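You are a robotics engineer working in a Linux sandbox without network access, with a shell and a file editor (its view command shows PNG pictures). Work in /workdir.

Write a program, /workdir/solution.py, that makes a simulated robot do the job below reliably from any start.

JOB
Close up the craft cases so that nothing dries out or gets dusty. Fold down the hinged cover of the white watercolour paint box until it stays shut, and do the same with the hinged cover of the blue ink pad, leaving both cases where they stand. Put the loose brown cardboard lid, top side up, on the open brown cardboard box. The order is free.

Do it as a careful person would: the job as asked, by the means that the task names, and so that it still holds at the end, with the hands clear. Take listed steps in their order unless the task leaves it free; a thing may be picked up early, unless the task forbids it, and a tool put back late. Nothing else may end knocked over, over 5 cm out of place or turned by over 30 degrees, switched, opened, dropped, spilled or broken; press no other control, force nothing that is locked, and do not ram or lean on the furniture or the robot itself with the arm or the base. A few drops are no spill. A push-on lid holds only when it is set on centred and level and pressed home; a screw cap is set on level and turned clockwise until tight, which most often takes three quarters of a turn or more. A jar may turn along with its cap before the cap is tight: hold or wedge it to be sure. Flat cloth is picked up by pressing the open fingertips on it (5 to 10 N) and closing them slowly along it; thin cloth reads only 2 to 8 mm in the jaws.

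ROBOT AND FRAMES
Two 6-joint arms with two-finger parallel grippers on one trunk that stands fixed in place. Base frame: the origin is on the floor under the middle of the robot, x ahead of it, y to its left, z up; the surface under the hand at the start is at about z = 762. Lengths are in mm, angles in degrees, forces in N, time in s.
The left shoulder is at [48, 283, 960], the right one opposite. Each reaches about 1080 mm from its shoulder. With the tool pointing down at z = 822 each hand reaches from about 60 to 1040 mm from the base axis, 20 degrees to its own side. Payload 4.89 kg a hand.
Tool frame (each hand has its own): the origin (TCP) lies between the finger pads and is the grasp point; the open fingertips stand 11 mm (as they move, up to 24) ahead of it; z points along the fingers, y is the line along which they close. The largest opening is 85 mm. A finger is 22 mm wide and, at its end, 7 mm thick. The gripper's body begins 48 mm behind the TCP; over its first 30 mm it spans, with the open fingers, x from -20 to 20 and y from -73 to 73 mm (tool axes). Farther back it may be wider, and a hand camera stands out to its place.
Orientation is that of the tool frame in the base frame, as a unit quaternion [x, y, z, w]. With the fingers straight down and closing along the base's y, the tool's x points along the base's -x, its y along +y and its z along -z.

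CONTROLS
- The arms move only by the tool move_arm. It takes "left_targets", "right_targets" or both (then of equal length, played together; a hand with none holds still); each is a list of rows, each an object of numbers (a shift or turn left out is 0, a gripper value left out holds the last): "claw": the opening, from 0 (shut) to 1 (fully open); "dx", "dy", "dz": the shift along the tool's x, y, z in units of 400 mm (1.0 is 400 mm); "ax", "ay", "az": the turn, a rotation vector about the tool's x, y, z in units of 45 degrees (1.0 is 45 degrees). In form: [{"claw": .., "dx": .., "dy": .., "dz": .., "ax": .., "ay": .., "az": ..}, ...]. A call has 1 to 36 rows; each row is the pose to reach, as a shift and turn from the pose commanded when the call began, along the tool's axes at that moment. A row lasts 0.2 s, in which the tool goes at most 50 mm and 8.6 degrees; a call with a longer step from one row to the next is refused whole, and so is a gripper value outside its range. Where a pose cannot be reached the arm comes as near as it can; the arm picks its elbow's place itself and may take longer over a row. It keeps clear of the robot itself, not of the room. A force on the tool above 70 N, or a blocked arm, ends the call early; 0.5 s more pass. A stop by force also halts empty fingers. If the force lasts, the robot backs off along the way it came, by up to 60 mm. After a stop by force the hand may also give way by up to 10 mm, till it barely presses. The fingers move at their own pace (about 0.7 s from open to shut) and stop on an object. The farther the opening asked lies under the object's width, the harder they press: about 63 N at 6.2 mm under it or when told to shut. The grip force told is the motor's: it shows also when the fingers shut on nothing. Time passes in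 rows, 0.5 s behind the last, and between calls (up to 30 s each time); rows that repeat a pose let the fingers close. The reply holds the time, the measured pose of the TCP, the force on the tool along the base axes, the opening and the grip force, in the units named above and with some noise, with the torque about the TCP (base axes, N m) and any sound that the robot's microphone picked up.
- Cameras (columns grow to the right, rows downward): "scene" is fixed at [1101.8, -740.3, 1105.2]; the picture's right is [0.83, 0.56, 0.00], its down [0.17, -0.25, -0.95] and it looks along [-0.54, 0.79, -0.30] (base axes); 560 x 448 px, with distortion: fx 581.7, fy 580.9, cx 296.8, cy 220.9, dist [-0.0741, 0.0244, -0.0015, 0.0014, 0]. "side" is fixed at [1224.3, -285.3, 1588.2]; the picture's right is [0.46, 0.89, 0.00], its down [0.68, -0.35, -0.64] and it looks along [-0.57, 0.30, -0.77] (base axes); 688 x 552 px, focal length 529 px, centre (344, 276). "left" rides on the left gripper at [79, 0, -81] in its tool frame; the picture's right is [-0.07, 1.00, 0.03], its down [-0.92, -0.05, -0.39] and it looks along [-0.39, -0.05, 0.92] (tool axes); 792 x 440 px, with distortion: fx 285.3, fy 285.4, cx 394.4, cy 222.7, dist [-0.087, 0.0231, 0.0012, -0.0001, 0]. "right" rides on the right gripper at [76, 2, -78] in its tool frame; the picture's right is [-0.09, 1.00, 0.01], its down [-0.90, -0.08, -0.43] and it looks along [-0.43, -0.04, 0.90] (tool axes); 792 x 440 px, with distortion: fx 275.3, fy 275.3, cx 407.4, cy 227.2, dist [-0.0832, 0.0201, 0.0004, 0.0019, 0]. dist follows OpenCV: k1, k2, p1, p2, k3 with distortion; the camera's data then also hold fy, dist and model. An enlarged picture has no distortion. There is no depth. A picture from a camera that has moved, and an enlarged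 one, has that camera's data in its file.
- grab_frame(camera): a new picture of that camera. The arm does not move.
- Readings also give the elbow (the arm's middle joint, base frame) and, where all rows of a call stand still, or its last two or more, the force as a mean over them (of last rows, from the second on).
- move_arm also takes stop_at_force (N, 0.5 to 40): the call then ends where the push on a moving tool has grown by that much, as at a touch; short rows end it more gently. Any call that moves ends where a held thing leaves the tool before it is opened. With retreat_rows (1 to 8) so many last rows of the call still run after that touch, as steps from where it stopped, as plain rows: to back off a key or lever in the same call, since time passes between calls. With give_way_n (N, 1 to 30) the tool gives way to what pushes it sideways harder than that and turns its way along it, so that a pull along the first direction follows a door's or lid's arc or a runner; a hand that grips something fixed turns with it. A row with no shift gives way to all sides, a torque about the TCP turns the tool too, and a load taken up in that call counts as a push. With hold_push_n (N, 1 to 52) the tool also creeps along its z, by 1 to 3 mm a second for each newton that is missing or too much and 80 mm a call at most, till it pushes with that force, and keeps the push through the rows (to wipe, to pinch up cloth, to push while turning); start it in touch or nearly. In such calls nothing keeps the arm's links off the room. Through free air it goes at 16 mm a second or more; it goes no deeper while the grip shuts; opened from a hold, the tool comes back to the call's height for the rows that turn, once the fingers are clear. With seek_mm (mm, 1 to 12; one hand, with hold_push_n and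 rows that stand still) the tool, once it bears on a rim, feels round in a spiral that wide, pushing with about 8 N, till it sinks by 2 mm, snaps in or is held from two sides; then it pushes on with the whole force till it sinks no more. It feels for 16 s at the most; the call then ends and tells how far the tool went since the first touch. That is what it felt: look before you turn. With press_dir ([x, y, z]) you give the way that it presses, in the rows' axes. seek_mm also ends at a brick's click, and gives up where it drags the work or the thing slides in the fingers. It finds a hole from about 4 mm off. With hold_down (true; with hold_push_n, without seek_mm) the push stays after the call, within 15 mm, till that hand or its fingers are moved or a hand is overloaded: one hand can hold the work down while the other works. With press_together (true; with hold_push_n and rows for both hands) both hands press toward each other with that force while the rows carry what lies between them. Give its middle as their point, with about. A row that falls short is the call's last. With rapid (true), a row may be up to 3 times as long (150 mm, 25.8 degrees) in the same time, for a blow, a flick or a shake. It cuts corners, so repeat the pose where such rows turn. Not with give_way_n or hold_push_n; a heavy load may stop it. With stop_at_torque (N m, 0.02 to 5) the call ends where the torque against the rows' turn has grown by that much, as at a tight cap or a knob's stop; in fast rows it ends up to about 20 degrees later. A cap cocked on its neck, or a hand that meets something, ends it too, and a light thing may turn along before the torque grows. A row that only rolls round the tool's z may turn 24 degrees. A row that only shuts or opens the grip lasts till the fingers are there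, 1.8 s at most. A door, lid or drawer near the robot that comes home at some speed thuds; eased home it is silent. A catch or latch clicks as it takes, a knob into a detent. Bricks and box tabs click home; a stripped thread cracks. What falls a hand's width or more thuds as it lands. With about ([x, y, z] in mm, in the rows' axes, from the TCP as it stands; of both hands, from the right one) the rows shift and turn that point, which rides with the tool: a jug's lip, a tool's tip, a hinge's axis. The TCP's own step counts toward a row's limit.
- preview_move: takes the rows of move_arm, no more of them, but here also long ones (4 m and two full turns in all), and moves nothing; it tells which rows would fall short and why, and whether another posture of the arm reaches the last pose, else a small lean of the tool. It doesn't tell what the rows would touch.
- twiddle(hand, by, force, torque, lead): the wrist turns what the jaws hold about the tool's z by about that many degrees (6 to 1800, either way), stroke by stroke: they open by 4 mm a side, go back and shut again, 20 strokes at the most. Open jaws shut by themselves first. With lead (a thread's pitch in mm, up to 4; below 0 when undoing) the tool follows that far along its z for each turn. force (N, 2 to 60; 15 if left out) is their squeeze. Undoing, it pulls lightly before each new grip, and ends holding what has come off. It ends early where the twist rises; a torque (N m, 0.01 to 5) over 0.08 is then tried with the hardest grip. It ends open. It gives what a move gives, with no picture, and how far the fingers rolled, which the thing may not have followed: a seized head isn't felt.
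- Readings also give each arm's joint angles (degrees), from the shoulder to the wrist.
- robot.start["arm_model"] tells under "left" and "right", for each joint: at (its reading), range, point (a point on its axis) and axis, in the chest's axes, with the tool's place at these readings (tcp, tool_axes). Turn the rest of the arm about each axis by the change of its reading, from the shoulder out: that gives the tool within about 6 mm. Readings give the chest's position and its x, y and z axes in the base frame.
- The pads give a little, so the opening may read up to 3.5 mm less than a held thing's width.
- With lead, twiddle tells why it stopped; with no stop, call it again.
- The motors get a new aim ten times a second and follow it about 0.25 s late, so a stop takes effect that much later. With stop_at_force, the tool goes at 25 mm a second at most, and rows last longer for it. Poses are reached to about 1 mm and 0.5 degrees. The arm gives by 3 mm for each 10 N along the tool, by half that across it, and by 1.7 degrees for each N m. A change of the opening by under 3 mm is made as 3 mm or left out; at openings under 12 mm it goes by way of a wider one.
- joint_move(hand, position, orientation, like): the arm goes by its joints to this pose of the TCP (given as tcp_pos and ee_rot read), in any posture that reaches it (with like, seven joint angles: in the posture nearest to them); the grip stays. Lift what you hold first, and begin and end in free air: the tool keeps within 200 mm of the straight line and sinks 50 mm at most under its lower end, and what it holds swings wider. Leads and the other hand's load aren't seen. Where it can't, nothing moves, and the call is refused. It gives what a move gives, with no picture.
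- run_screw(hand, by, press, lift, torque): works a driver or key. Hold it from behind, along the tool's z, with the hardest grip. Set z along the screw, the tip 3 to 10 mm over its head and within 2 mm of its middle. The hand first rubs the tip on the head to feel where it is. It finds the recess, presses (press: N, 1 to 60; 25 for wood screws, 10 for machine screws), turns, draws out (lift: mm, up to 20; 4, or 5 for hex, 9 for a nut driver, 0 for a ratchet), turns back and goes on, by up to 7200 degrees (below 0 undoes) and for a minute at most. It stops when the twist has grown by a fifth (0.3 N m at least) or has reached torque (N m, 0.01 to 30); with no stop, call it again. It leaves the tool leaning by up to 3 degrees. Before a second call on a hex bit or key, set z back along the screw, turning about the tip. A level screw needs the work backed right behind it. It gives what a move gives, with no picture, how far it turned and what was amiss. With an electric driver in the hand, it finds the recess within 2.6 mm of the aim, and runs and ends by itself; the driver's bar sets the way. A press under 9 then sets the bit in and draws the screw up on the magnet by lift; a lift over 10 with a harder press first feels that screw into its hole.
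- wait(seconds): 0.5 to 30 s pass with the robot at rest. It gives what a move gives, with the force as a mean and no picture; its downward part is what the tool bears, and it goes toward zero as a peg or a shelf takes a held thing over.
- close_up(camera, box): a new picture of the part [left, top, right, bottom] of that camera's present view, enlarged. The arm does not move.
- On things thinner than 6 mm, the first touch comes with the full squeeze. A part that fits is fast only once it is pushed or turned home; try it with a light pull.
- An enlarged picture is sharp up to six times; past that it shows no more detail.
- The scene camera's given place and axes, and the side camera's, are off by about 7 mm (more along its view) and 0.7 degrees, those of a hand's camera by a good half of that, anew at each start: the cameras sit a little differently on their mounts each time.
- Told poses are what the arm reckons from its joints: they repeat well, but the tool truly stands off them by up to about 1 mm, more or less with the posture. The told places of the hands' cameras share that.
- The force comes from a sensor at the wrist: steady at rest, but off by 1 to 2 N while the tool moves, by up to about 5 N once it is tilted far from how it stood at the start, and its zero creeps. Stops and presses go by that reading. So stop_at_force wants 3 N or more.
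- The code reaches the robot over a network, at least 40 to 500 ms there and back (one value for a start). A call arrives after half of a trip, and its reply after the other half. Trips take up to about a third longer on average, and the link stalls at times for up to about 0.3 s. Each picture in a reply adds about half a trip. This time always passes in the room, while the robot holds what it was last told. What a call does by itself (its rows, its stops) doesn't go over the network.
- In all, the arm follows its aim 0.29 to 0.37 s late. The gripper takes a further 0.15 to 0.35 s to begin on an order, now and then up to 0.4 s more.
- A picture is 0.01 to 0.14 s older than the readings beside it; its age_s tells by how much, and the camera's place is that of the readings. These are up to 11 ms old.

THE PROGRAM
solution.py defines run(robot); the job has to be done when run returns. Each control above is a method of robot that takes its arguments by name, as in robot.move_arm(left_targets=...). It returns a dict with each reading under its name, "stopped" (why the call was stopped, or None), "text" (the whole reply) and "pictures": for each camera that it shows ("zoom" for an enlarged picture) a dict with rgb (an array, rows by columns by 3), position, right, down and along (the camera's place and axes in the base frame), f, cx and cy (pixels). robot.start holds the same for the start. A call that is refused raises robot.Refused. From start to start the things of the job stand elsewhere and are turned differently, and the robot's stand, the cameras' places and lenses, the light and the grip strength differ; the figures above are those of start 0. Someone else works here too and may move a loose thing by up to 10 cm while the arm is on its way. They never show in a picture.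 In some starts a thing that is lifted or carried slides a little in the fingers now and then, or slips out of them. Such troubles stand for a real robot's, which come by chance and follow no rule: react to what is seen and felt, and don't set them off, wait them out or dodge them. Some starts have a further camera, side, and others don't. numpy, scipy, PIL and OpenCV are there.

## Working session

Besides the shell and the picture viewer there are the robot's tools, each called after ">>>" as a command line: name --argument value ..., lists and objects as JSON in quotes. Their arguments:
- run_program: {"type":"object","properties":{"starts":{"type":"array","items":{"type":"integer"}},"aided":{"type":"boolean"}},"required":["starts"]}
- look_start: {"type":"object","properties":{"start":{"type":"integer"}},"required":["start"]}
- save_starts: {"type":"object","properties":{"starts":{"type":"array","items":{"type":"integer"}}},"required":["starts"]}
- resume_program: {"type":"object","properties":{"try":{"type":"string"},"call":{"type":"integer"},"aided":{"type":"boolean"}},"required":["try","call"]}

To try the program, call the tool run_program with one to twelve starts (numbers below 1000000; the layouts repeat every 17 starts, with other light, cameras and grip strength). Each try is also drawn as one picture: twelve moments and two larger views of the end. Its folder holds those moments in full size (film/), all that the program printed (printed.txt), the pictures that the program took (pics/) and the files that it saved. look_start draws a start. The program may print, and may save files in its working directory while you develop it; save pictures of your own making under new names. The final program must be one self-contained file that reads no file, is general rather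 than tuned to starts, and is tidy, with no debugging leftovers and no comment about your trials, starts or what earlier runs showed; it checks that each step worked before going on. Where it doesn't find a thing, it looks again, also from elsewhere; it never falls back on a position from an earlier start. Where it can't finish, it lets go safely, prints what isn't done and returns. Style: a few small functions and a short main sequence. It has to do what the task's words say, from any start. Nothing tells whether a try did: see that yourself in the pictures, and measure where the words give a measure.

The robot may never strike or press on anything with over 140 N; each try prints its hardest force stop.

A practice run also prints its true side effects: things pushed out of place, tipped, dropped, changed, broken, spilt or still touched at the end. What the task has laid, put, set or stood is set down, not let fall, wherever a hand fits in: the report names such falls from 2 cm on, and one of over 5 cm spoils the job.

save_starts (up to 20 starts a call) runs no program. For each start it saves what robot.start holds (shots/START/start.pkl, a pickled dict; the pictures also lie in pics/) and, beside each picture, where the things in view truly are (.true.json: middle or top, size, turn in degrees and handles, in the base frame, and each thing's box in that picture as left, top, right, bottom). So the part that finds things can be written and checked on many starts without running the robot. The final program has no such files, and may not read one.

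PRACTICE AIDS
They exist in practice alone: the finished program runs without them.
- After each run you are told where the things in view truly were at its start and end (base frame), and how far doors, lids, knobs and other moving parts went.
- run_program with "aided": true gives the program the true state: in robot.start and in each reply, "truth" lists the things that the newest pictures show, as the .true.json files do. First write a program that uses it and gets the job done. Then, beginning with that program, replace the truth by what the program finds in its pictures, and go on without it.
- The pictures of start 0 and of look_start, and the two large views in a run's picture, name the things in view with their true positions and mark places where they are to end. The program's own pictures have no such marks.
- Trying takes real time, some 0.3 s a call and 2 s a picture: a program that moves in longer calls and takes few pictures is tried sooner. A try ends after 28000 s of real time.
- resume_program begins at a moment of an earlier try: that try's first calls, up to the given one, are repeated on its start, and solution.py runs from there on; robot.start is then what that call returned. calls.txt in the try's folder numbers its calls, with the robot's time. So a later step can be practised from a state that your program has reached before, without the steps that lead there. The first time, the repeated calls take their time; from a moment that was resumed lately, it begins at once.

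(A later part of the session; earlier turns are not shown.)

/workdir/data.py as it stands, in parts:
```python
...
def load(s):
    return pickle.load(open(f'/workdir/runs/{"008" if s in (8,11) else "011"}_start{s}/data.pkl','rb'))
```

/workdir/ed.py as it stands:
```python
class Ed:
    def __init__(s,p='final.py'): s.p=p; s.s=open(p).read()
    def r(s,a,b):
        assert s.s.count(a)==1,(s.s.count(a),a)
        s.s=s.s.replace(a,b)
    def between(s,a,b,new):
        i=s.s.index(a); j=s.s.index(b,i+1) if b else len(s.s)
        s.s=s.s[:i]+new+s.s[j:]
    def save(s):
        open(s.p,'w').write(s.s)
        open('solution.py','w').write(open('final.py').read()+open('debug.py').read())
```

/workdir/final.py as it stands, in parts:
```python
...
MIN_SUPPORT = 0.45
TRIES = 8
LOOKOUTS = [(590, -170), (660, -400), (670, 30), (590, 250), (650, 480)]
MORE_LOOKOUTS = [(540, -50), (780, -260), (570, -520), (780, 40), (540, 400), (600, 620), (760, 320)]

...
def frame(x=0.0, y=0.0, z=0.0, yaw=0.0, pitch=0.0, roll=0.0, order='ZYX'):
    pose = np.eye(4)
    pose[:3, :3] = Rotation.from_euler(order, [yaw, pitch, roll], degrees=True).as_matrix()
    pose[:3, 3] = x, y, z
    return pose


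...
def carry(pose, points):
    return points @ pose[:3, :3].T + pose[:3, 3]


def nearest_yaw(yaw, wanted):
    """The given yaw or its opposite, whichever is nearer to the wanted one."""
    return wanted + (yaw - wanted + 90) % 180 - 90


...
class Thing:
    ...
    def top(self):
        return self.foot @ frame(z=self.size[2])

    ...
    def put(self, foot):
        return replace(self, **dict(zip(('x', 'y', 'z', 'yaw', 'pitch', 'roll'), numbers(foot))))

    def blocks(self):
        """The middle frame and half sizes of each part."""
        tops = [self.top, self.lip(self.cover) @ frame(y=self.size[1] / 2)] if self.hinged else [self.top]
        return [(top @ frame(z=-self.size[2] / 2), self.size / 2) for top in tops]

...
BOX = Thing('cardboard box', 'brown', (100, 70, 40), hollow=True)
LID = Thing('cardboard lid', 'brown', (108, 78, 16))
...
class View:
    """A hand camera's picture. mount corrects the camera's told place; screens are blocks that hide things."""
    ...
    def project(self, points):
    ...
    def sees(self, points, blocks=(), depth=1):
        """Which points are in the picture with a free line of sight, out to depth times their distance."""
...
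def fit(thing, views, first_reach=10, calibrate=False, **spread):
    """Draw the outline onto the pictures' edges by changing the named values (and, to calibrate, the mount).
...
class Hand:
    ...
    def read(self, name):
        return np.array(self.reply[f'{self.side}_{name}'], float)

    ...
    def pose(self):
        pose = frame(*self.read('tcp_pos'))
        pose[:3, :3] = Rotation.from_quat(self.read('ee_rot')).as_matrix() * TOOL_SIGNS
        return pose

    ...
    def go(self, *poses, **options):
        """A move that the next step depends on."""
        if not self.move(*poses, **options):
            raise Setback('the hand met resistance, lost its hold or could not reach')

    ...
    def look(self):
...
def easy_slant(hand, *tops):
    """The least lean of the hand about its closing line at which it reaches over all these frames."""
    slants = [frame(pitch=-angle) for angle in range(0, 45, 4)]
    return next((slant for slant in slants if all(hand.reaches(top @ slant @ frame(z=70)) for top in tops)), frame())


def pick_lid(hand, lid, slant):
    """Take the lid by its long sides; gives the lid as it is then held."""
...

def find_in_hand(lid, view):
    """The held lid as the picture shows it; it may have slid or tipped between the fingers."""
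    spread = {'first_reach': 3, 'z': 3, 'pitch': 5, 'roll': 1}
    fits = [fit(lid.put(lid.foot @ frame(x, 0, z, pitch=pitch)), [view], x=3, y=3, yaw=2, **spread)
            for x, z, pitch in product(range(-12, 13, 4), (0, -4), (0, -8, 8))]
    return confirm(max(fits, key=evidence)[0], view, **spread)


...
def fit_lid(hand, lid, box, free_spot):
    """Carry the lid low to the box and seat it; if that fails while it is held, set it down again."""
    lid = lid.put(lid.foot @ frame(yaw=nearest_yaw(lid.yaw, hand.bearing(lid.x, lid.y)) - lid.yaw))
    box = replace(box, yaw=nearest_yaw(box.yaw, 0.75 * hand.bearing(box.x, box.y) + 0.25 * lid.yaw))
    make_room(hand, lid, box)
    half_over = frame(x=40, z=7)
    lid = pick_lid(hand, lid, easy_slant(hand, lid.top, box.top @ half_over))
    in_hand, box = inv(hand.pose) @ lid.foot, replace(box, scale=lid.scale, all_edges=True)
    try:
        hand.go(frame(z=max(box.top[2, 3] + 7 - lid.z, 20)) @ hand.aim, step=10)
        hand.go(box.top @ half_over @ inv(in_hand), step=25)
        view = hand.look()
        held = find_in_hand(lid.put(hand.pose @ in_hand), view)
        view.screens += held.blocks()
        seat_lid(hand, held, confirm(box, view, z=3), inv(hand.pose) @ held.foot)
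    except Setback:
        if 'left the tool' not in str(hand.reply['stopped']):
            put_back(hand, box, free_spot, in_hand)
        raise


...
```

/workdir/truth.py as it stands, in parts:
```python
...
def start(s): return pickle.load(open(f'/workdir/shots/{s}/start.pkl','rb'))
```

View /tmp/alarms_5110.png

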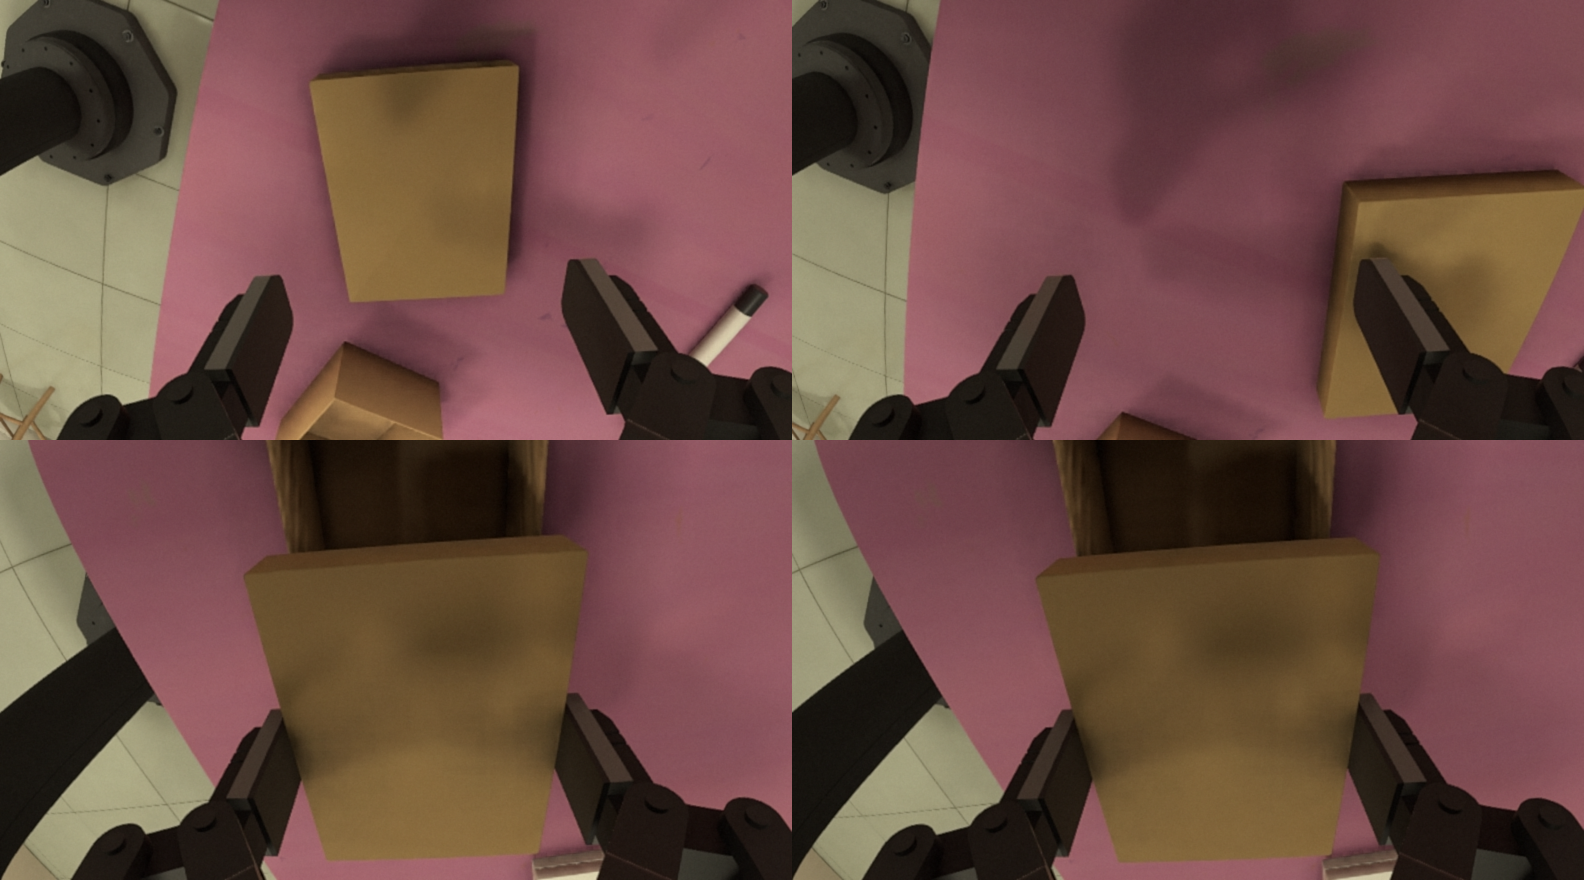

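```bash
cd /workdir && cp final.py final_v047.py && cat runs/047_start5110/pics/172_left.json; echo; cat dry.py | head -80; cat debug.py
```

```text
{"position": [748.1, 214.7, 914.7], "right": [0.9524, -0.3039, -0.0213], "down": [-0.2534, -0.829, 0.4983], "along": [-0.1692, -0.4693, -0.8667], "f": 393.3, "cx": 404.7, "cy": 223.7, "fy": 393.6, "dist": [-0.0731, -0.0105, -0.0004, 0.0004, 0], "model": "radial", "age_s": 0.05}
import final as F, pickle, sys, inspect, collections
from final import *
S=pickle.load(open('shots/0/start.pkl','rb'))
J=[0,1,3,4,5,6]
def rod(a,t):
    K=np.array([[0,-a[2],a[1]],[a[2],0,-a[0]],[-a[1],a[0],0]]); return np.eye(3)+np.sin(t)*K+(1-np.cos(t))*K@K
class Arm:
    def __init__(s,side):
        m=S['arm_model'][side]; s.at=np.array(m['at'])[J]; s.rg=np.array(m['range'])[J]; s.p=np.array(m['point'])[J]+S['chest position']; s.a=np.array(m['axis'])[J]; s.a/=norm(s.a,axis=1,keepdims=True)
        s.T0=np.eye(4); s.T0[:3,3]=np.add(m['tcp'],S['chest position']); s.T0[:3,:3]=Rotation.from_matrix(np.array(m['tool_axes']).T).as_matrix(); s.q=s.at.copy(); s.T=s.T0.copy(); s.o=85
    def fk(s,q):
        R=np.eye(3); t=np.zeros(3); P=[];A=[]
        for p,a,d in zip(s.p,s.a,np.radians(q-s.at)):
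            P.append(R@p+t);A.append(R@a); r=rod(a,d); t=t+R@(p-r@p); R=R@r
        T=np.eye(4);T[:3,:3]=R;T[:3,3]=t
        return T@s.T0,np.array(P),np.array(A)
    def ik(s,G):
        q=s.q.copy()
        for i in range(25):
            T,P,A=s.fk(q); e=np.r_[G[:3,3]-T[:3,3],300*cv2.Rodrigues(G[:3,:3]@T[:3,:3].T)[0][:,0]]
            if norm(e)<0.3: break
            Jm=np.c_[np.cross(A,T[:3,3]-P),300*A].T
            q=np.clip(q+np.degrees(np.linalg.solve(Jm.T@Jm+20*np.eye(6),Jm.T@e)).clip(-15,15),s.rg[:,0]+3,s.rg[:,1]-3)
        s.q=q; s.P=P; s.T=G; return norm(e)
class Robot:
    class Refused(Exception): pass
    def __init__(s): s.start=S; s.arms={k:Arm(k) for k in('left','right')}; s.bad=collections.Counter(); s.lo=np.full(6,1e9); s.hi=-s.lo; s.sep=1e9; s.low=1e9; s.rows=0
    def move_arm(s,left_targets=None,right_targets=None,**o):
        side='left' if left_targets else 'right'; a=s.arms[side]; T0=a.T.copy()
        for r in left_targets or right_targets:
            D=np.eye(4); D[:3,3]=[400*r[k] for k in('dx','dy','dz')]; D[:3,:3]=Rotation.from_rotvec([45*r[k] for k in('ax','ay','az')],degrees=True).as_matrix()
            G=T0@D; d=inv(a.T)@G; s.rows+=1
            assert norm(d[:3,3])<50 and np.degrees(norm(cv2.Rodrigues(d[:3,:3])[0]))<8.6
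            e=a.ik(G); a.o=85*r.get('claw',a.o/85)
            if e>2: s.bad[('/'.join(f.function for f in inspect.stack(0)[2:5] if f.function not in('go','ease')),side,tuple(np.flatnonzero((a.q<a.rg[:,0]+4)|(a.q>a.rg[:,1]-4)).tolist()))]+=1
            s.lo=np.minimum(s.lo,a.q); s.hi=np.maximum(s.hi,a.q); s.low=min(s.low,a.P[2:,2].min())
            b=s.arms['right' if side=='left' else 'left']
            if hasattr(b,'P'): s.sep=min(s.sep,norm(a.P[2:,None]-b.P[None,2:],axis=2).min())
        return {'stopped':None,'heard':'click',side+'_tcp_pos':a.T[:3,3],side+'_ee_rot':Rotation.from_matrix(a.T[:3,:3]).as_quat(),side+'_contact_force':[0,0,0],side+'_opening':a.o,side+'_finger_force':float(a.o<77.4)}
W={}
F.Hand.look=lambda s: type('V',(),{'screens':[]})()
F.sightings=lambda t,*a: [W[t.name]]
F.recognise=lambda t,*a: W[t.name]
F.confirm=lambda t,*a,**k: t
F.find_in_hand=lambda t,*a: t
def after(n,f):
    g=getattr(F,n)
    def h(*a):
        r=g(*a); f(*a); return r
    setattr(F,n,h)
def cov(c): return lambda h,t: W.__setitem__(t.name,replace(t,cover=c))
after('bend_cover',cov(60)); after('lay_cover',cov(4)); after('latch_cover',cov(0))
after('seat_lid',lambda h,l,b,*a: W.__setitem__(l.name,l.put(b.top@frame(z=-12))))
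def layout(rng):
    U=rng.uniform; z=U(752,771); yaw=U(-99,-81); x,y=U(660,880),U(-420,-160); d=frame(yaw=yaw)[:2,0]*-250
    W.update({'ink pad':replace(INK_PAD,x=x,y=y,z=z,yaw=yaw,cover=101.8),'paint box':replace(PAINT_BOX,x=x+d[0],y=y+d[1],z=z,yaw=yaw,cover=101.5)})
    while 1:
        l=replace(LID,x=U(520,900),y=U(80,680),z=z,yaw=U(-90,90)); b=replace(BOX,x=U(530,850),y=l.y+U(-420,120),z=z,yaw=U(-90,90))
        if gap(l,b)>115 and b.y>-150: break
    W.update({l.name:l,b.name:b})
if __name__=='__main__':
    lo=np.full(6,1e9); hi=-lo; sep=low=1e9
    for seed in range(int(sys.argv[1]),int(sys.argv[2])):
        layout(np.random.default_rng(seed)); desc=[(round(t.x),round(t.y),round(t.yaw)) for t in W.values()]
        r=Robot(); F.run(r); lo=np.minimum(lo,r.lo); hi=np.maximum(hi,r.hi); sep=min(sep,r.sep); low=min(low,r.low)
        if r.bad or r.sep<260: print(seed,desc,dict(r.bad),round(r.sep),flush=True)
    print(lo.round(),hi.round(),sep,low)


# ---- debug hooks
import pickle, time as _time
np.set_printoptions(precision=1, suppress=True, linewidth=200)
_VIEWS = []
def log(*a): print(*a, file=open('log.txt', 'a'))
def _t(t): return None if t is None else f'{t.name[-7:]} ({t.x:.1f},{t.y:.1f},{t.z:.1f}) yaw {t.yaw:.1f} pr {t.pitch:.1f},{t.roll:.1f} sc {t.scale:.3f} cov {t.cover:.1f}'
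_look, _move, _recognise, _confirm, _fit = Hand.look, Hand.move, recognise, confirm, fit
def _l(s):
    v = _look(s); v.n = len(_VIEWS)
    _VIEWS.append(dict(side=s.side, picture=v.picture, screens=list(v.screens), pose=s.pose, mount=s.mount.copy()))
    return v
def _m(s, *p, **k):
    ok = _move(s, *p, **k); r = s.reply
    log('   mv', s.side[0], r['time'], numbers(s.pose), 'err', numbers(inv(p[-1]) @ s.pose)[:3], 'F', s.read('contact_force'), 'o', k.get('opening') and round(float(k['opening']), 2), s.read('opening'), s.read('finger_force'), (r['stopped'] or '')[28:70], r.get('heard', ''), 'REACH' * ('out of reach' in r['text']))
    return ok
_SUP = {}
def fit(thing, views, *a, **k):
    f, s = _fit(thing, views, *a, **k); _SUP[id(f)] = _SUP['last'] = (f, [round(float(np.sum(x) / max(len(x), 1)), 2) for x in s], [len(x) for x in s]); return f, s
def recognise(place, views):
    t0 = _time.process_time(); m = _recognise(place, views)
    _VIEWS[views[0].n].setdefault('calls', []).append(('recognise', dict(vars(place)), [v.n for v in views], m and dict(vars(m)), views[0].mount.copy()))
    log('REC', place.name, [v.n for v in views], m and (_t(m), _SUP[id(m)][1]), views[0].mount, round(_time.process_time() - t0, 1))
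    return m
_sightings = sightings
def sightings(thing, views, *a):
    t0 = _time.process_time(); m = _sightings(thing, views, *a)
    _VIEWS[views[0].n].setdefault('calls', []).append(('sight', dict(vars(thing)), [v.n for v in views], a, [dict(vars(x)) for x in m]))
    log('SIGHT', thing.name, [v.n for v in views], [(round(x.x), round(x.y), round(x.yaw)) for x in m])
    return m
def confirm(thing, *views, **k):
    view = views[-1]
    screens = list(view.screens)
    try: return _confirm(thing, *views, **k)
    finally: _VIEWS[view.n].setdefault('calls', []).append(('confirm', dict(vars(thing)), [v.n for v in views], k, dict(vars(_SUP['last'][0])), screens)); log('CONF', view.n, _t(_SUP['last'][0]), _SUP['last'][1:], 'd', numbers(inv(thing.top) @ _SUP['last'][0].top))
Hand.look, Hand.move = _l, _m
_run = run
def run(robot):
    try: _run(robot)
    finally: pickle.dump(_VIEWS, open('views.pkl', 'wb'))
```

```bash
cd /workdir && cat > hov.py <<'EOF'
import glob, json, numpy as np
from PIL import Image
from final import *
T={5100:(818,58,782,-8),5101:(714,382,788,-125),5102:(647,-20,789,-177),5103:(634,218,780,57),5104:(780,129,776,-160),5105:(741,208,787,82),5106:(609,86,786,-110),5107:(639,82,776,87),5108:(749,430,778,-178),5109:(804,106,780,-16),5110:(735,178,786,-104),5111:(677,197,785,57),5112:(612,-79,776,27),5113:(750,304,773,52),5114:(551,238,775,-166),5115:(665,72,789,-62),5116:(715,80,786,137)}
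tiles=[]
for s,(x,y,z,yaw) in T.items():
    d=glob.glob(f'runs/04[67]_start{s}')[0]
    calls=[l.split() for l in open(d+'/calls.txt')]
    js=sorted(glob.glob(d+'/pics/*.json'))
    js=[j for j in js if 'true' not in j]
    prev=0
    for j in js:
        n=int(j.split('/')[-1][:3]); p=json.load(open(j)); gapn=n-prev; prev=n
        pos=np.array(p['position'])
        if gapn>=8 and np.hypot(pos[0]-x,pos[1]-y)<90 and pos[2]<z+20+125:
            p={k:(np.array(v) if isinstance(v,list) else v) for k,v in p.items()}
            p['rgb']=np.array(Image.open(j[:-4]+'png').convert('RGB'))
            fw=np.degrees(np.arctan2(y-pos[1],x-pos[0]))
            box=replace(BOX,x=x,y=y,z=z-20,yaw=nearest_yaw(yaw,fw),all_edges=True)
            lid=LID.put(box.top@frame(x=40,z=7))
            v=View(p,np.zeros(6),lid.blocks())
            f,sup=fit(box,[v],x=5,y=5,yaw=3,z=3)
            rim=v.project(carry(f.top,np.array([[-50.,-30,0],[-50,30,0]])))[:,1]
            print(s,n,'f',round(p['f']),'points',len(sup[0]),'sum',sup[0].sum().round(1),'need',.45*max(20,len(sup[0])),'rim rows',rim.round())
            tiles.append(Image.fromarray(p['rgb']).resize((396,220)))
o=Image.new('RGB',(396*4,220*((len(tiles)+3)//4)))
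for i,t in enumerate(tiles): o.paste(t,(396*(i%4),220*(i//4)))
o.save('/tmp/hover_all.png')
EOF
OMP_NUM_THREADS=1 python hov.py
```

```text
5100 151 f 268 points 35 sum 32.0 need 15.75 rim rows [28. 40.]
5101 153 f 278 points 36 sum 30.9 need 16.2 rim rows [19. 25.]
5102 150 f 273 points 36 sum 30.0 need 16.2 rim rows [39. 44.]
5103 152 f 250 points 34 sum 27.7 need 15.3 rim rows [29. 39.]
5103 190 f 250 points 35 sum 9.5 need 15.75 rim rows [20. 29.]
5104 158 f 304 points 32 sum 29.3 need 14.4 rim rows [75. 70.]
5105 147 f 306 points 34 sum 29.7 need 15.3 rim rows [52. 67.]
5106 142 f 243 points 34 sum 28.3 need 15.3 rim rows [68. 67.]
5106 192 f 243 points 34 sum 28.4 need 15.3 rim rows [70. 70.]
5107 150 f 282 points 36 sum 29.9 need 16.2 rim rows [67. 62.]
5108 146 f 294 points 34 sum 30.2 need 15.3 rim rows [48. 40.]
5109 150 f 297 points 36 sum 30.1 need 16.2 rim rows [57. 41.]
5110 172 f 393 points 11 sum 9.0 need 9.0 rim rows [-35. -55.]
5110 217 f 393 points 11 sum 9.0 need 9.0 rim rows [-35. -56.]
5111 174 f 246 points 36 sum 3.3 need 16.2 rim rows [52. 48.]
5112 153 f 289 points 34 sum 25.7 need 15.3 rim rows [20. 36.]
5113 151 f 262 points 33 sum 29.2 need 14.85 rim rows [65. 77.]
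5114 150 f 311 points 34 sum 29.4 need 15.3 rim rows [44. 22.]
5115 155 f 261 points 36 sum 30.1 need 16.2 rim rows [12. 15.]
5116 153 f 251 points 34 sum 28.0 need 15.3 rim rows [51. 40.]
```

```bash
cd /workdir && cat > cams.py <<'EOF'
import glob, pickle, json, numpy as np
from final import *
rows=[]
for f in glob.glob('shots/*/start.pkl'):
    S=pickle.load(open(f,'rb'))
    for side in ('left','right'):
        h=Hand(type('R',(),{'start':S})(),side); p=S['pictures'][side]
        al=h.pose[:3,:3].T@np.array(p['along'])
        rows.append((round(p['f']),int(f.split('/')[1]),side,p['rgb'].shape[:2],h.eye.round().tolist(),round(np.degrees(np.arctan2(al[0],-al[2]))),round(p['cy'])))
rows.sort()
print(len(rows))
for r in rows[:4]+rows[-22:]: print(r)
E=np.array([r[4]+[r[5]] for r in rows]); print(E.min(0),E.max(0)); print({r[3] for r in rows})
fs={}
for d in sorted(glob.glob('runs/*')):
    for side in('left','right'):
        js=[j for j in sorted(glob.glob(d+f'/pics/*_{side}.json'))]
        if js: fs[(d.split('start')[-1],side)]=round(json.load(open(js[0]))['f'])
print(sorted((v,k) for k,v in fs.items())[-14:], len(fs))
EOF
python cams.py
```

```text
130
(225, 15, 'left', (440, 792), [-78.0, 4.0, 80.0], 27, 216)
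(225, 700405, 'left', (440, 792), [-78.0, 5.0, 84.0], 30, 222)
(227, 13, 'left', (440, 792), [-76.0, 6.0, 84.0], 30, 220)
(228, 701415, 'right', (440, 792), [-84.0, 2.0, 83.0], 30, 214)
(293, 701011, 'right', (440, 792), [-77.0, -3.0, 79.0], 28, 225)
(294, 701213, 'left', (440, 792), [-78.0, -0.0, 84.0], 24, 220)
(295, 701112, 'left', (440, 792), [-78.0, -4.0, 84.0], 28, 227)
(296, 8, 'right', (440, 792), [-79.0, 3.0, 82.0], 30, 231)
(301, 40011, 'left', (440, 792), [-78.0, 3.0, 81.0], 28, 227)
(303, 40002, 'right', (440, 792), [-75.0, 0.0, 78.0], 28, 215)
(304, 40018, 'right', (440, 792), [-80.0, 3.0, 80.0], 24, 227)
(305, 14, 'right', (440, 792), [-81.0, -2.0, 84.0], 23, 212)
(306, 500011, 'left', (440, 792), [-86.0, -1.0, 86.0], 30, 222)
(307, 14, 'left', (440, 792), [-82.0, -3.0, 82.0], 30, 219)
(307, 701920, 'left', (440, 792), [-76.0, 0.0, 83.0], 29, 213)
(308, 28, 'right', (440, 792), [-82.0, -3.0, 80.0], 24, 217)
(312, 12, 'left', (440, 792), [-76.0, -4.0, 83.0], 23, 219)
(312, 40007, 'right', (440, 792), [-86.0, -1.0, 83.0], 27, 225)
(326, 40013, 'right', (440, 792), [-78.0, 3.0, 78.0], 21, 223)
(328, 13, 'right', (440, 792), [-80.0, 5.0, 81.0], 26, 224)
(331, 1008, 'left', (440, 792), [-77.0, 6.0, 86.0], 28, 215)
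(340, 40014, 'right', (440, 792), [-81.0, 1.0, 78.0], 23, 228)
(342, 40011, 'right', (440, 792), [-82.0, 6.0, 83.0], 21, 228)
(348, 700607, 'left', (440, 792), [-79.0, -3.0, 86.0], 29, 215)
(353, 1008, 'right', (440, 792), [-75.0, -1.0, 78.0], 28, 225)
(354, 9, 'left', (440, 792), [-82.0, 7.0, 80.0], 28, 214)
[-86.  -6.  76.  21.] [-74.   7.  86.  30.]
{(440, 792)}
[(305, ('14', 'right')), (306, ('5105', 'left')), (307, ('14', 'left')), (311, ('5114', 'left')), (312, ('12', 'left')), (315, ('5106', 'right')), (324, ('3401', 'left')), (324, ('3416', 'right')), (328, ('13', 'right')), (345, ('3406', 'right')), (346, ('3400', 'left')), (347, ('3404', 'left')), (354, ('9', 'left')), (393, ('5110', 'left'))] 106
```

View /tmp/hover_all.png

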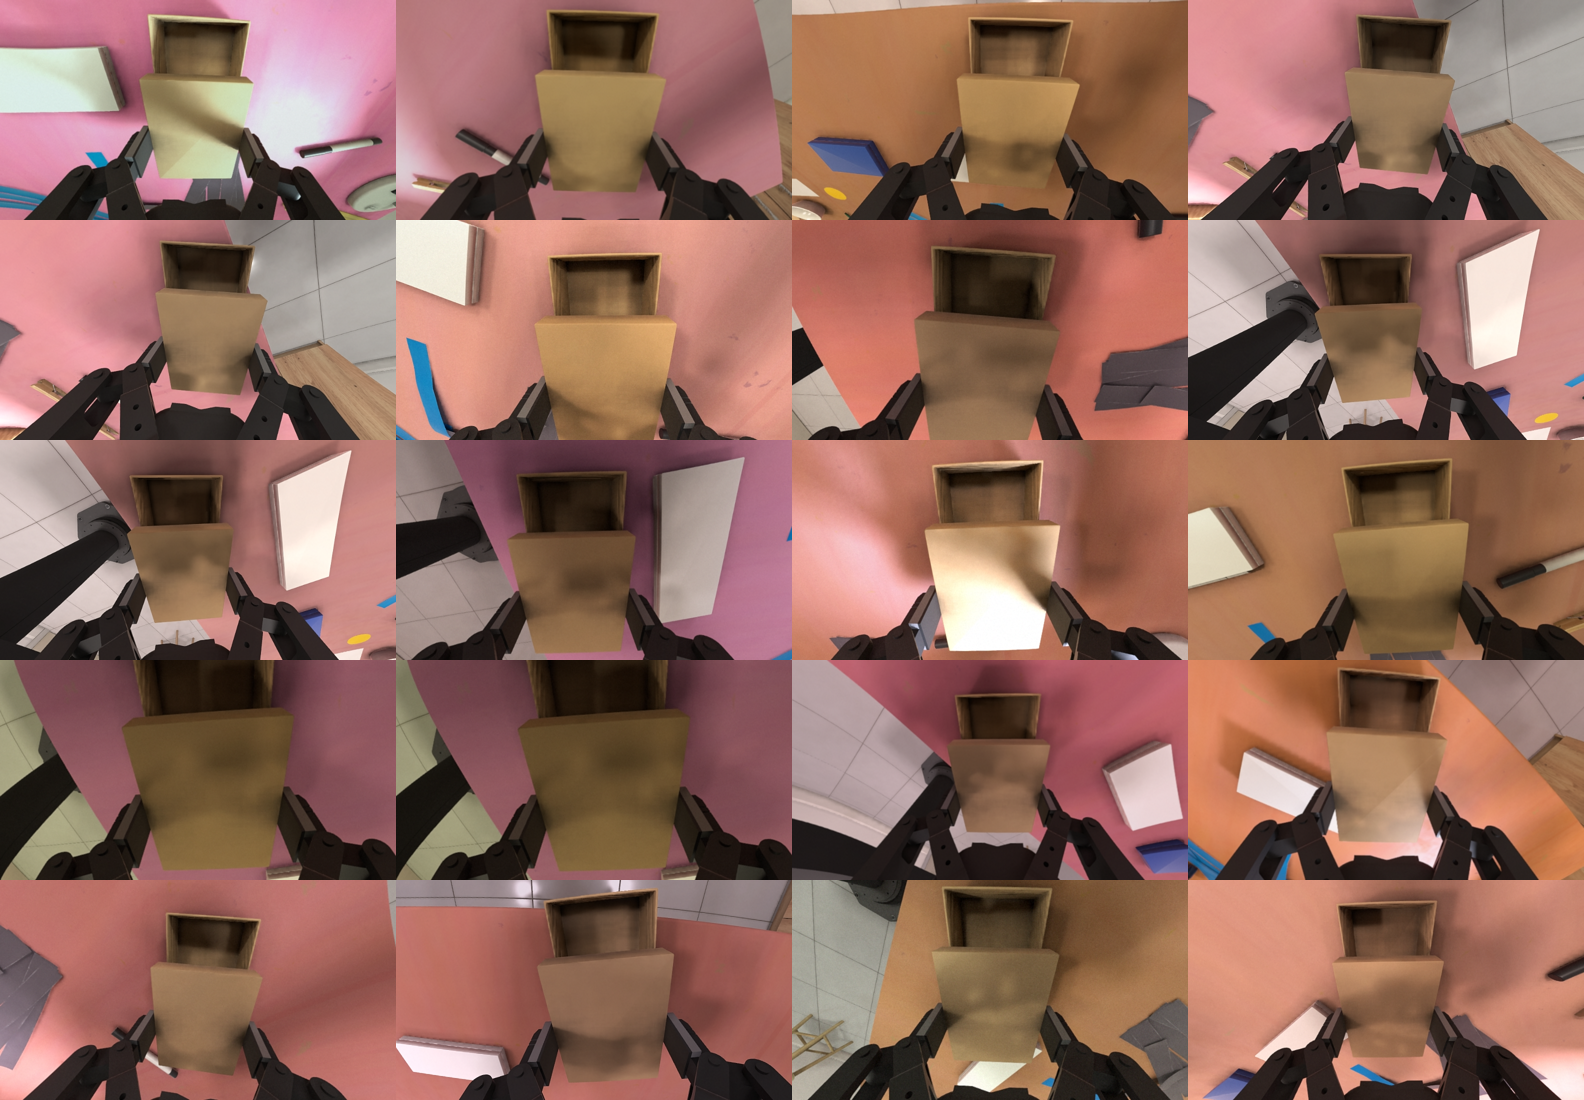

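```bash
cd /workdir && python - <<'EOF'
from ed import Ed
e=Ed()
e.r('''def find_in_hand(lid, view):''','''def look_past_lid(hand, box, in_hand):
    """Hold the lid partly over the box, so that one picture shows both it and the box's near rim."""
    beyond_rim = carry(box.top, box.size * [[-0.56, -0.5, 0], [-0.56, 0.5, 0]])
    for overhang in OVERHANGS:
        hand.go(box.top @ frame(x=overhang, z=7) @ inv(in_hand), step=25)
        view = hand.look()
        if view.sees(beyond_rim).all():
            break
    return view


def find_in_hand(lid, view):''')
e.r('''TRIES = 8
''','''TRIES = 8
OVERHANGS = (40, 30, 20)
''')
e.r('''    half_over = frame(x=40, z=7)
    lid = pick_lid(hand, lid, easy_slant(hand, lid.top, box.top @ half_over))
''','''    lid = pick_lid(hand, lid, easy_slant(hand, lid.top, box.top @ frame(x=max(OVERHANGS), z=7)))
''')
e.r('''        hand.go(box.top @ half_over @ inv(in_hand), step=25)
        view = hand.look()
''','''        view = look_past_lid(hand, box, in_hand)
''')
e.save()
s=open('dry.py').read()
open('dry.py','w').write(s.replace("{'screens':[]}","{'screens':[],'sees':lambda v,p: np.zeros(2,bool)}"))
EOF
OMP_NUM_THREADS=1 python dry.py 0 6 2>&1 | tail -5; cp final.py solution.py; awk 'length>120' solution.py | wc -l; grep -n half_over solution.py
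```

```text
[ -34.  -13.   22.   85.   73. -100.] [ 45.  72. 135. 210. 116.  73.] 382.44613980053794 913.4262948364353
0
```

>>> run_program --starts '[5110,5115]'

```text
start 5110: the program ran to its end; ended at 332 s after 143 calls; force stops 0; side effects: none; picture: runs/048_start5110/film.png
truly, at the start (base frame, mm): gift box lid middle [721.0, 344.0, 774.0], turned -67.0 degrees; gift box middle [735.0, 178.0, 786.0], turned -104.0 degrees; ink pad lid middle [793.0, -358.0, 809.0], turned to 100.2 degrees (shut 0.0, open 180.0); paint box lid middle [812.0, -108.0, 804.0], turned to 100.2 degrees (shut 0.0, open 180.0); ink pad middle [747.0, -353.0, 773.0], turned -96.0 degrees; paint box middle [772.0, -104.0, 771.0], turned -96.0 degrees; pen cap middle [932.0, 237.0, 772.0], turned -177.0 degrees; paper circle middle [884.0, -517.0, 766.0], its own corners [[867.0, -497.0, 766.0], [863.0, -534.0, 766.0], [901.0, -538.0, 766.0], [905.0, -500.0, 766.0]], 100% lying open; felt pen middle [928.0, 291.0, 772.0], turned -177.0 degrees; glue cap middle [956.0, -444.0, 840.0], turned -96.0 degrees; glue stick middle [956.0, -444.0, 809.0], turned -96.0 degrees; paper slip middle [862.0, -636.0, 766.0], its own corners [[826.0, -582.0, 766.0], [823.0, -687.0, 766.0], [897.0, -689.0, 766.0], [900.0, -585.0, 766.0]], 100% lying open; glue stick knob middle [956.0, -444.0, 772.0], turned to -0.0 degrees (shut 0.0, open 360.0)
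truly, at the end (base frame, mm): gift box lid middle [735.0, 176.0, 802.0], turned -104.0 degrees; gift box middle [735.0, 177.0, 786.0], turned -104.0 degrees; ink pad lid middle [748.0, -352.0, 780.0], turned to -0.0 degrees (shut 0.0, open 180.0); paint box lid middle [773.0, -104.0, 779.0], turned to -0.0 degrees (shut 0.0, open 180.0); ink pad middle [749.0, -352.0, 773.0], turned -96.0 degrees
truly, parts that move: ink pad lid turns from 0 (shut) to 180 (open) degrees: 100.2 at the start, -0 to 101.2 on the way, -0 at the end; paint box lid turns from 0 (shut) to 180 (open) degrees: 100.2 at the start, -0 to 102 on the way, -0 at the end; glue stick knob turns from 0 (shut) to 360 (open) degrees: -0 at the start, -0 to -0 on the way, -0 at the end; lamp switch turns from -12 (shut) to 12 (open) degrees: 12 at the start, 12 to 12 on the way, 12 at the end; peg's sprung half turns from 0 (shut) to 14 (open) degrees: -0 at the start, -0 to -0 on the way, -0 at the end; peg's sprung half turns from 0 (shut) to 14 (open) degrees: -0 at the start, -0 to -0 on the way, -0 at the end; peg's sprung half turns from 0 (shut) to 14 (open) degrees: -0 at the start, -0 to -0 on the way, -0 at the end

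start 5115: the program ran to its end; ended at 299 s after 139 calls; force stops 0; side effects: none; picture: runs/048_start5115/film.png
truly, at the start (base frame, mm): gift box lid middle [793.0, 414.0, 777.0], turned 85.0 degrees; gift box middle [665.0, 72.0, 789.0], turned -62.0 degrees; ink pad lid middle [791.0, -345.0, 812.0], turned to 100.2 degrees (shut 0.0, open 180.0); paint box lid middle [800.0, -95.0, 808.0], turned to 100.3 degrees (shut 0.0, open 180.0); ink pad middle [745.0, -342.0, 776.0], turned -93.0 degrees; paper circle middle [890.0, -500.0, 769.0], its own corners [[872.0, -480.0, 769.0], [870.0, -518.0, 769.0], [908.0, -520.0, 769.0], [910.0, -482.0, 769.0]], 100% lying open; glue cap middle [959.0, -424.0, 843.0], turned -93.0 degrees; glue stick middle [959.0, -424.0, 812.0], turned -93.0 degrees; paper slip middle [873.0, -619.0, 769.0], its own corners [[836.0, -568.0, 769.0], [837.0, -673.0, 769.0], [911.0, -671.0, 769.0], [910.0, -566.0, 769.0]], 100% lying open; glue stick knob middle [959.0, -424.0, 775.0], turned to -0.0 degrees (shut 0.0, open 360.0); paint box middle [757.0, -93.0, 774.0], turned -93.0 degrees; mixing dish middle [962.0, -607.0, 780.0], turned -90.0 degrees
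truly, at the end (base frame, mm): gift box lid middle [665.0, 72.0, 805.0], turned -62.0 degrees; gift box middle [665.0, 72.0, 789.0], turned -62.0 degrees; ink pad lid middle [746.0, -343.0, 782.0], turned to -0.0 degrees (shut 0.0, open 180.0); paint box lid middle [758.0, -93.0, 782.0], turned to -0.0 degrees (shut 0.0, open 180.0); ink pad middle [747.0, -343.0, 776.0], turned -92.0 degrees
truly, parts that move: ink pad lid turns from 0 (shut) to 180 (open) degrees: 100.2 at the start, -0 to 100.5 on the way, -0 at the end; paint box lid turns from 0 (shut) to 180 (open) degrees: 100.3 at the start, -0 to 101.4 on the way, -0 at the end; glue stick knob turns from 0 (shut) to 360 (open) degrees: -0 at the start, -0 to -0 on the way, -0 at the end; peg's sprung half turns from 0 (shut) to 14 (open) degrees: -0 at the start, -0 to -0 on the way, -0 at the end; lamp switch turns from -12 (shut) to 12 (open) degrees: 12 at the start, 12 to 12 on the way, 12 at the end; peg's sprung half turns from 0 (shut) to 14 (open) degrees: -0 at the start, -0 to -0 on the way, -0 at the end; peg's sprung half turns from 0 (shut) to 14 (open) degrees: -0 at the start, -0 to -0 on the way, -0 at the end
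```

```bash
cd /workdir && python - <<'EOF'
import glob
from PIL import Image
fs=sorted(glob.glob('runs/048_start5110/pics/*_left.png'))[-6:-3]
print(fs)
o=Image.new('RGB',(3*528,293))
for i,f in enumerate(fs): o.paste(Image.open(f).resize((528,293)),(528*i,0))
o.save('/tmp/hover_5110_new.png')
EOF
```

```text
['runs/048_start5110/pics/153_left.png', 'runs/048_start5110/pics/155_left.png', 'runs/048_start5110/pics/157_left.png']
```

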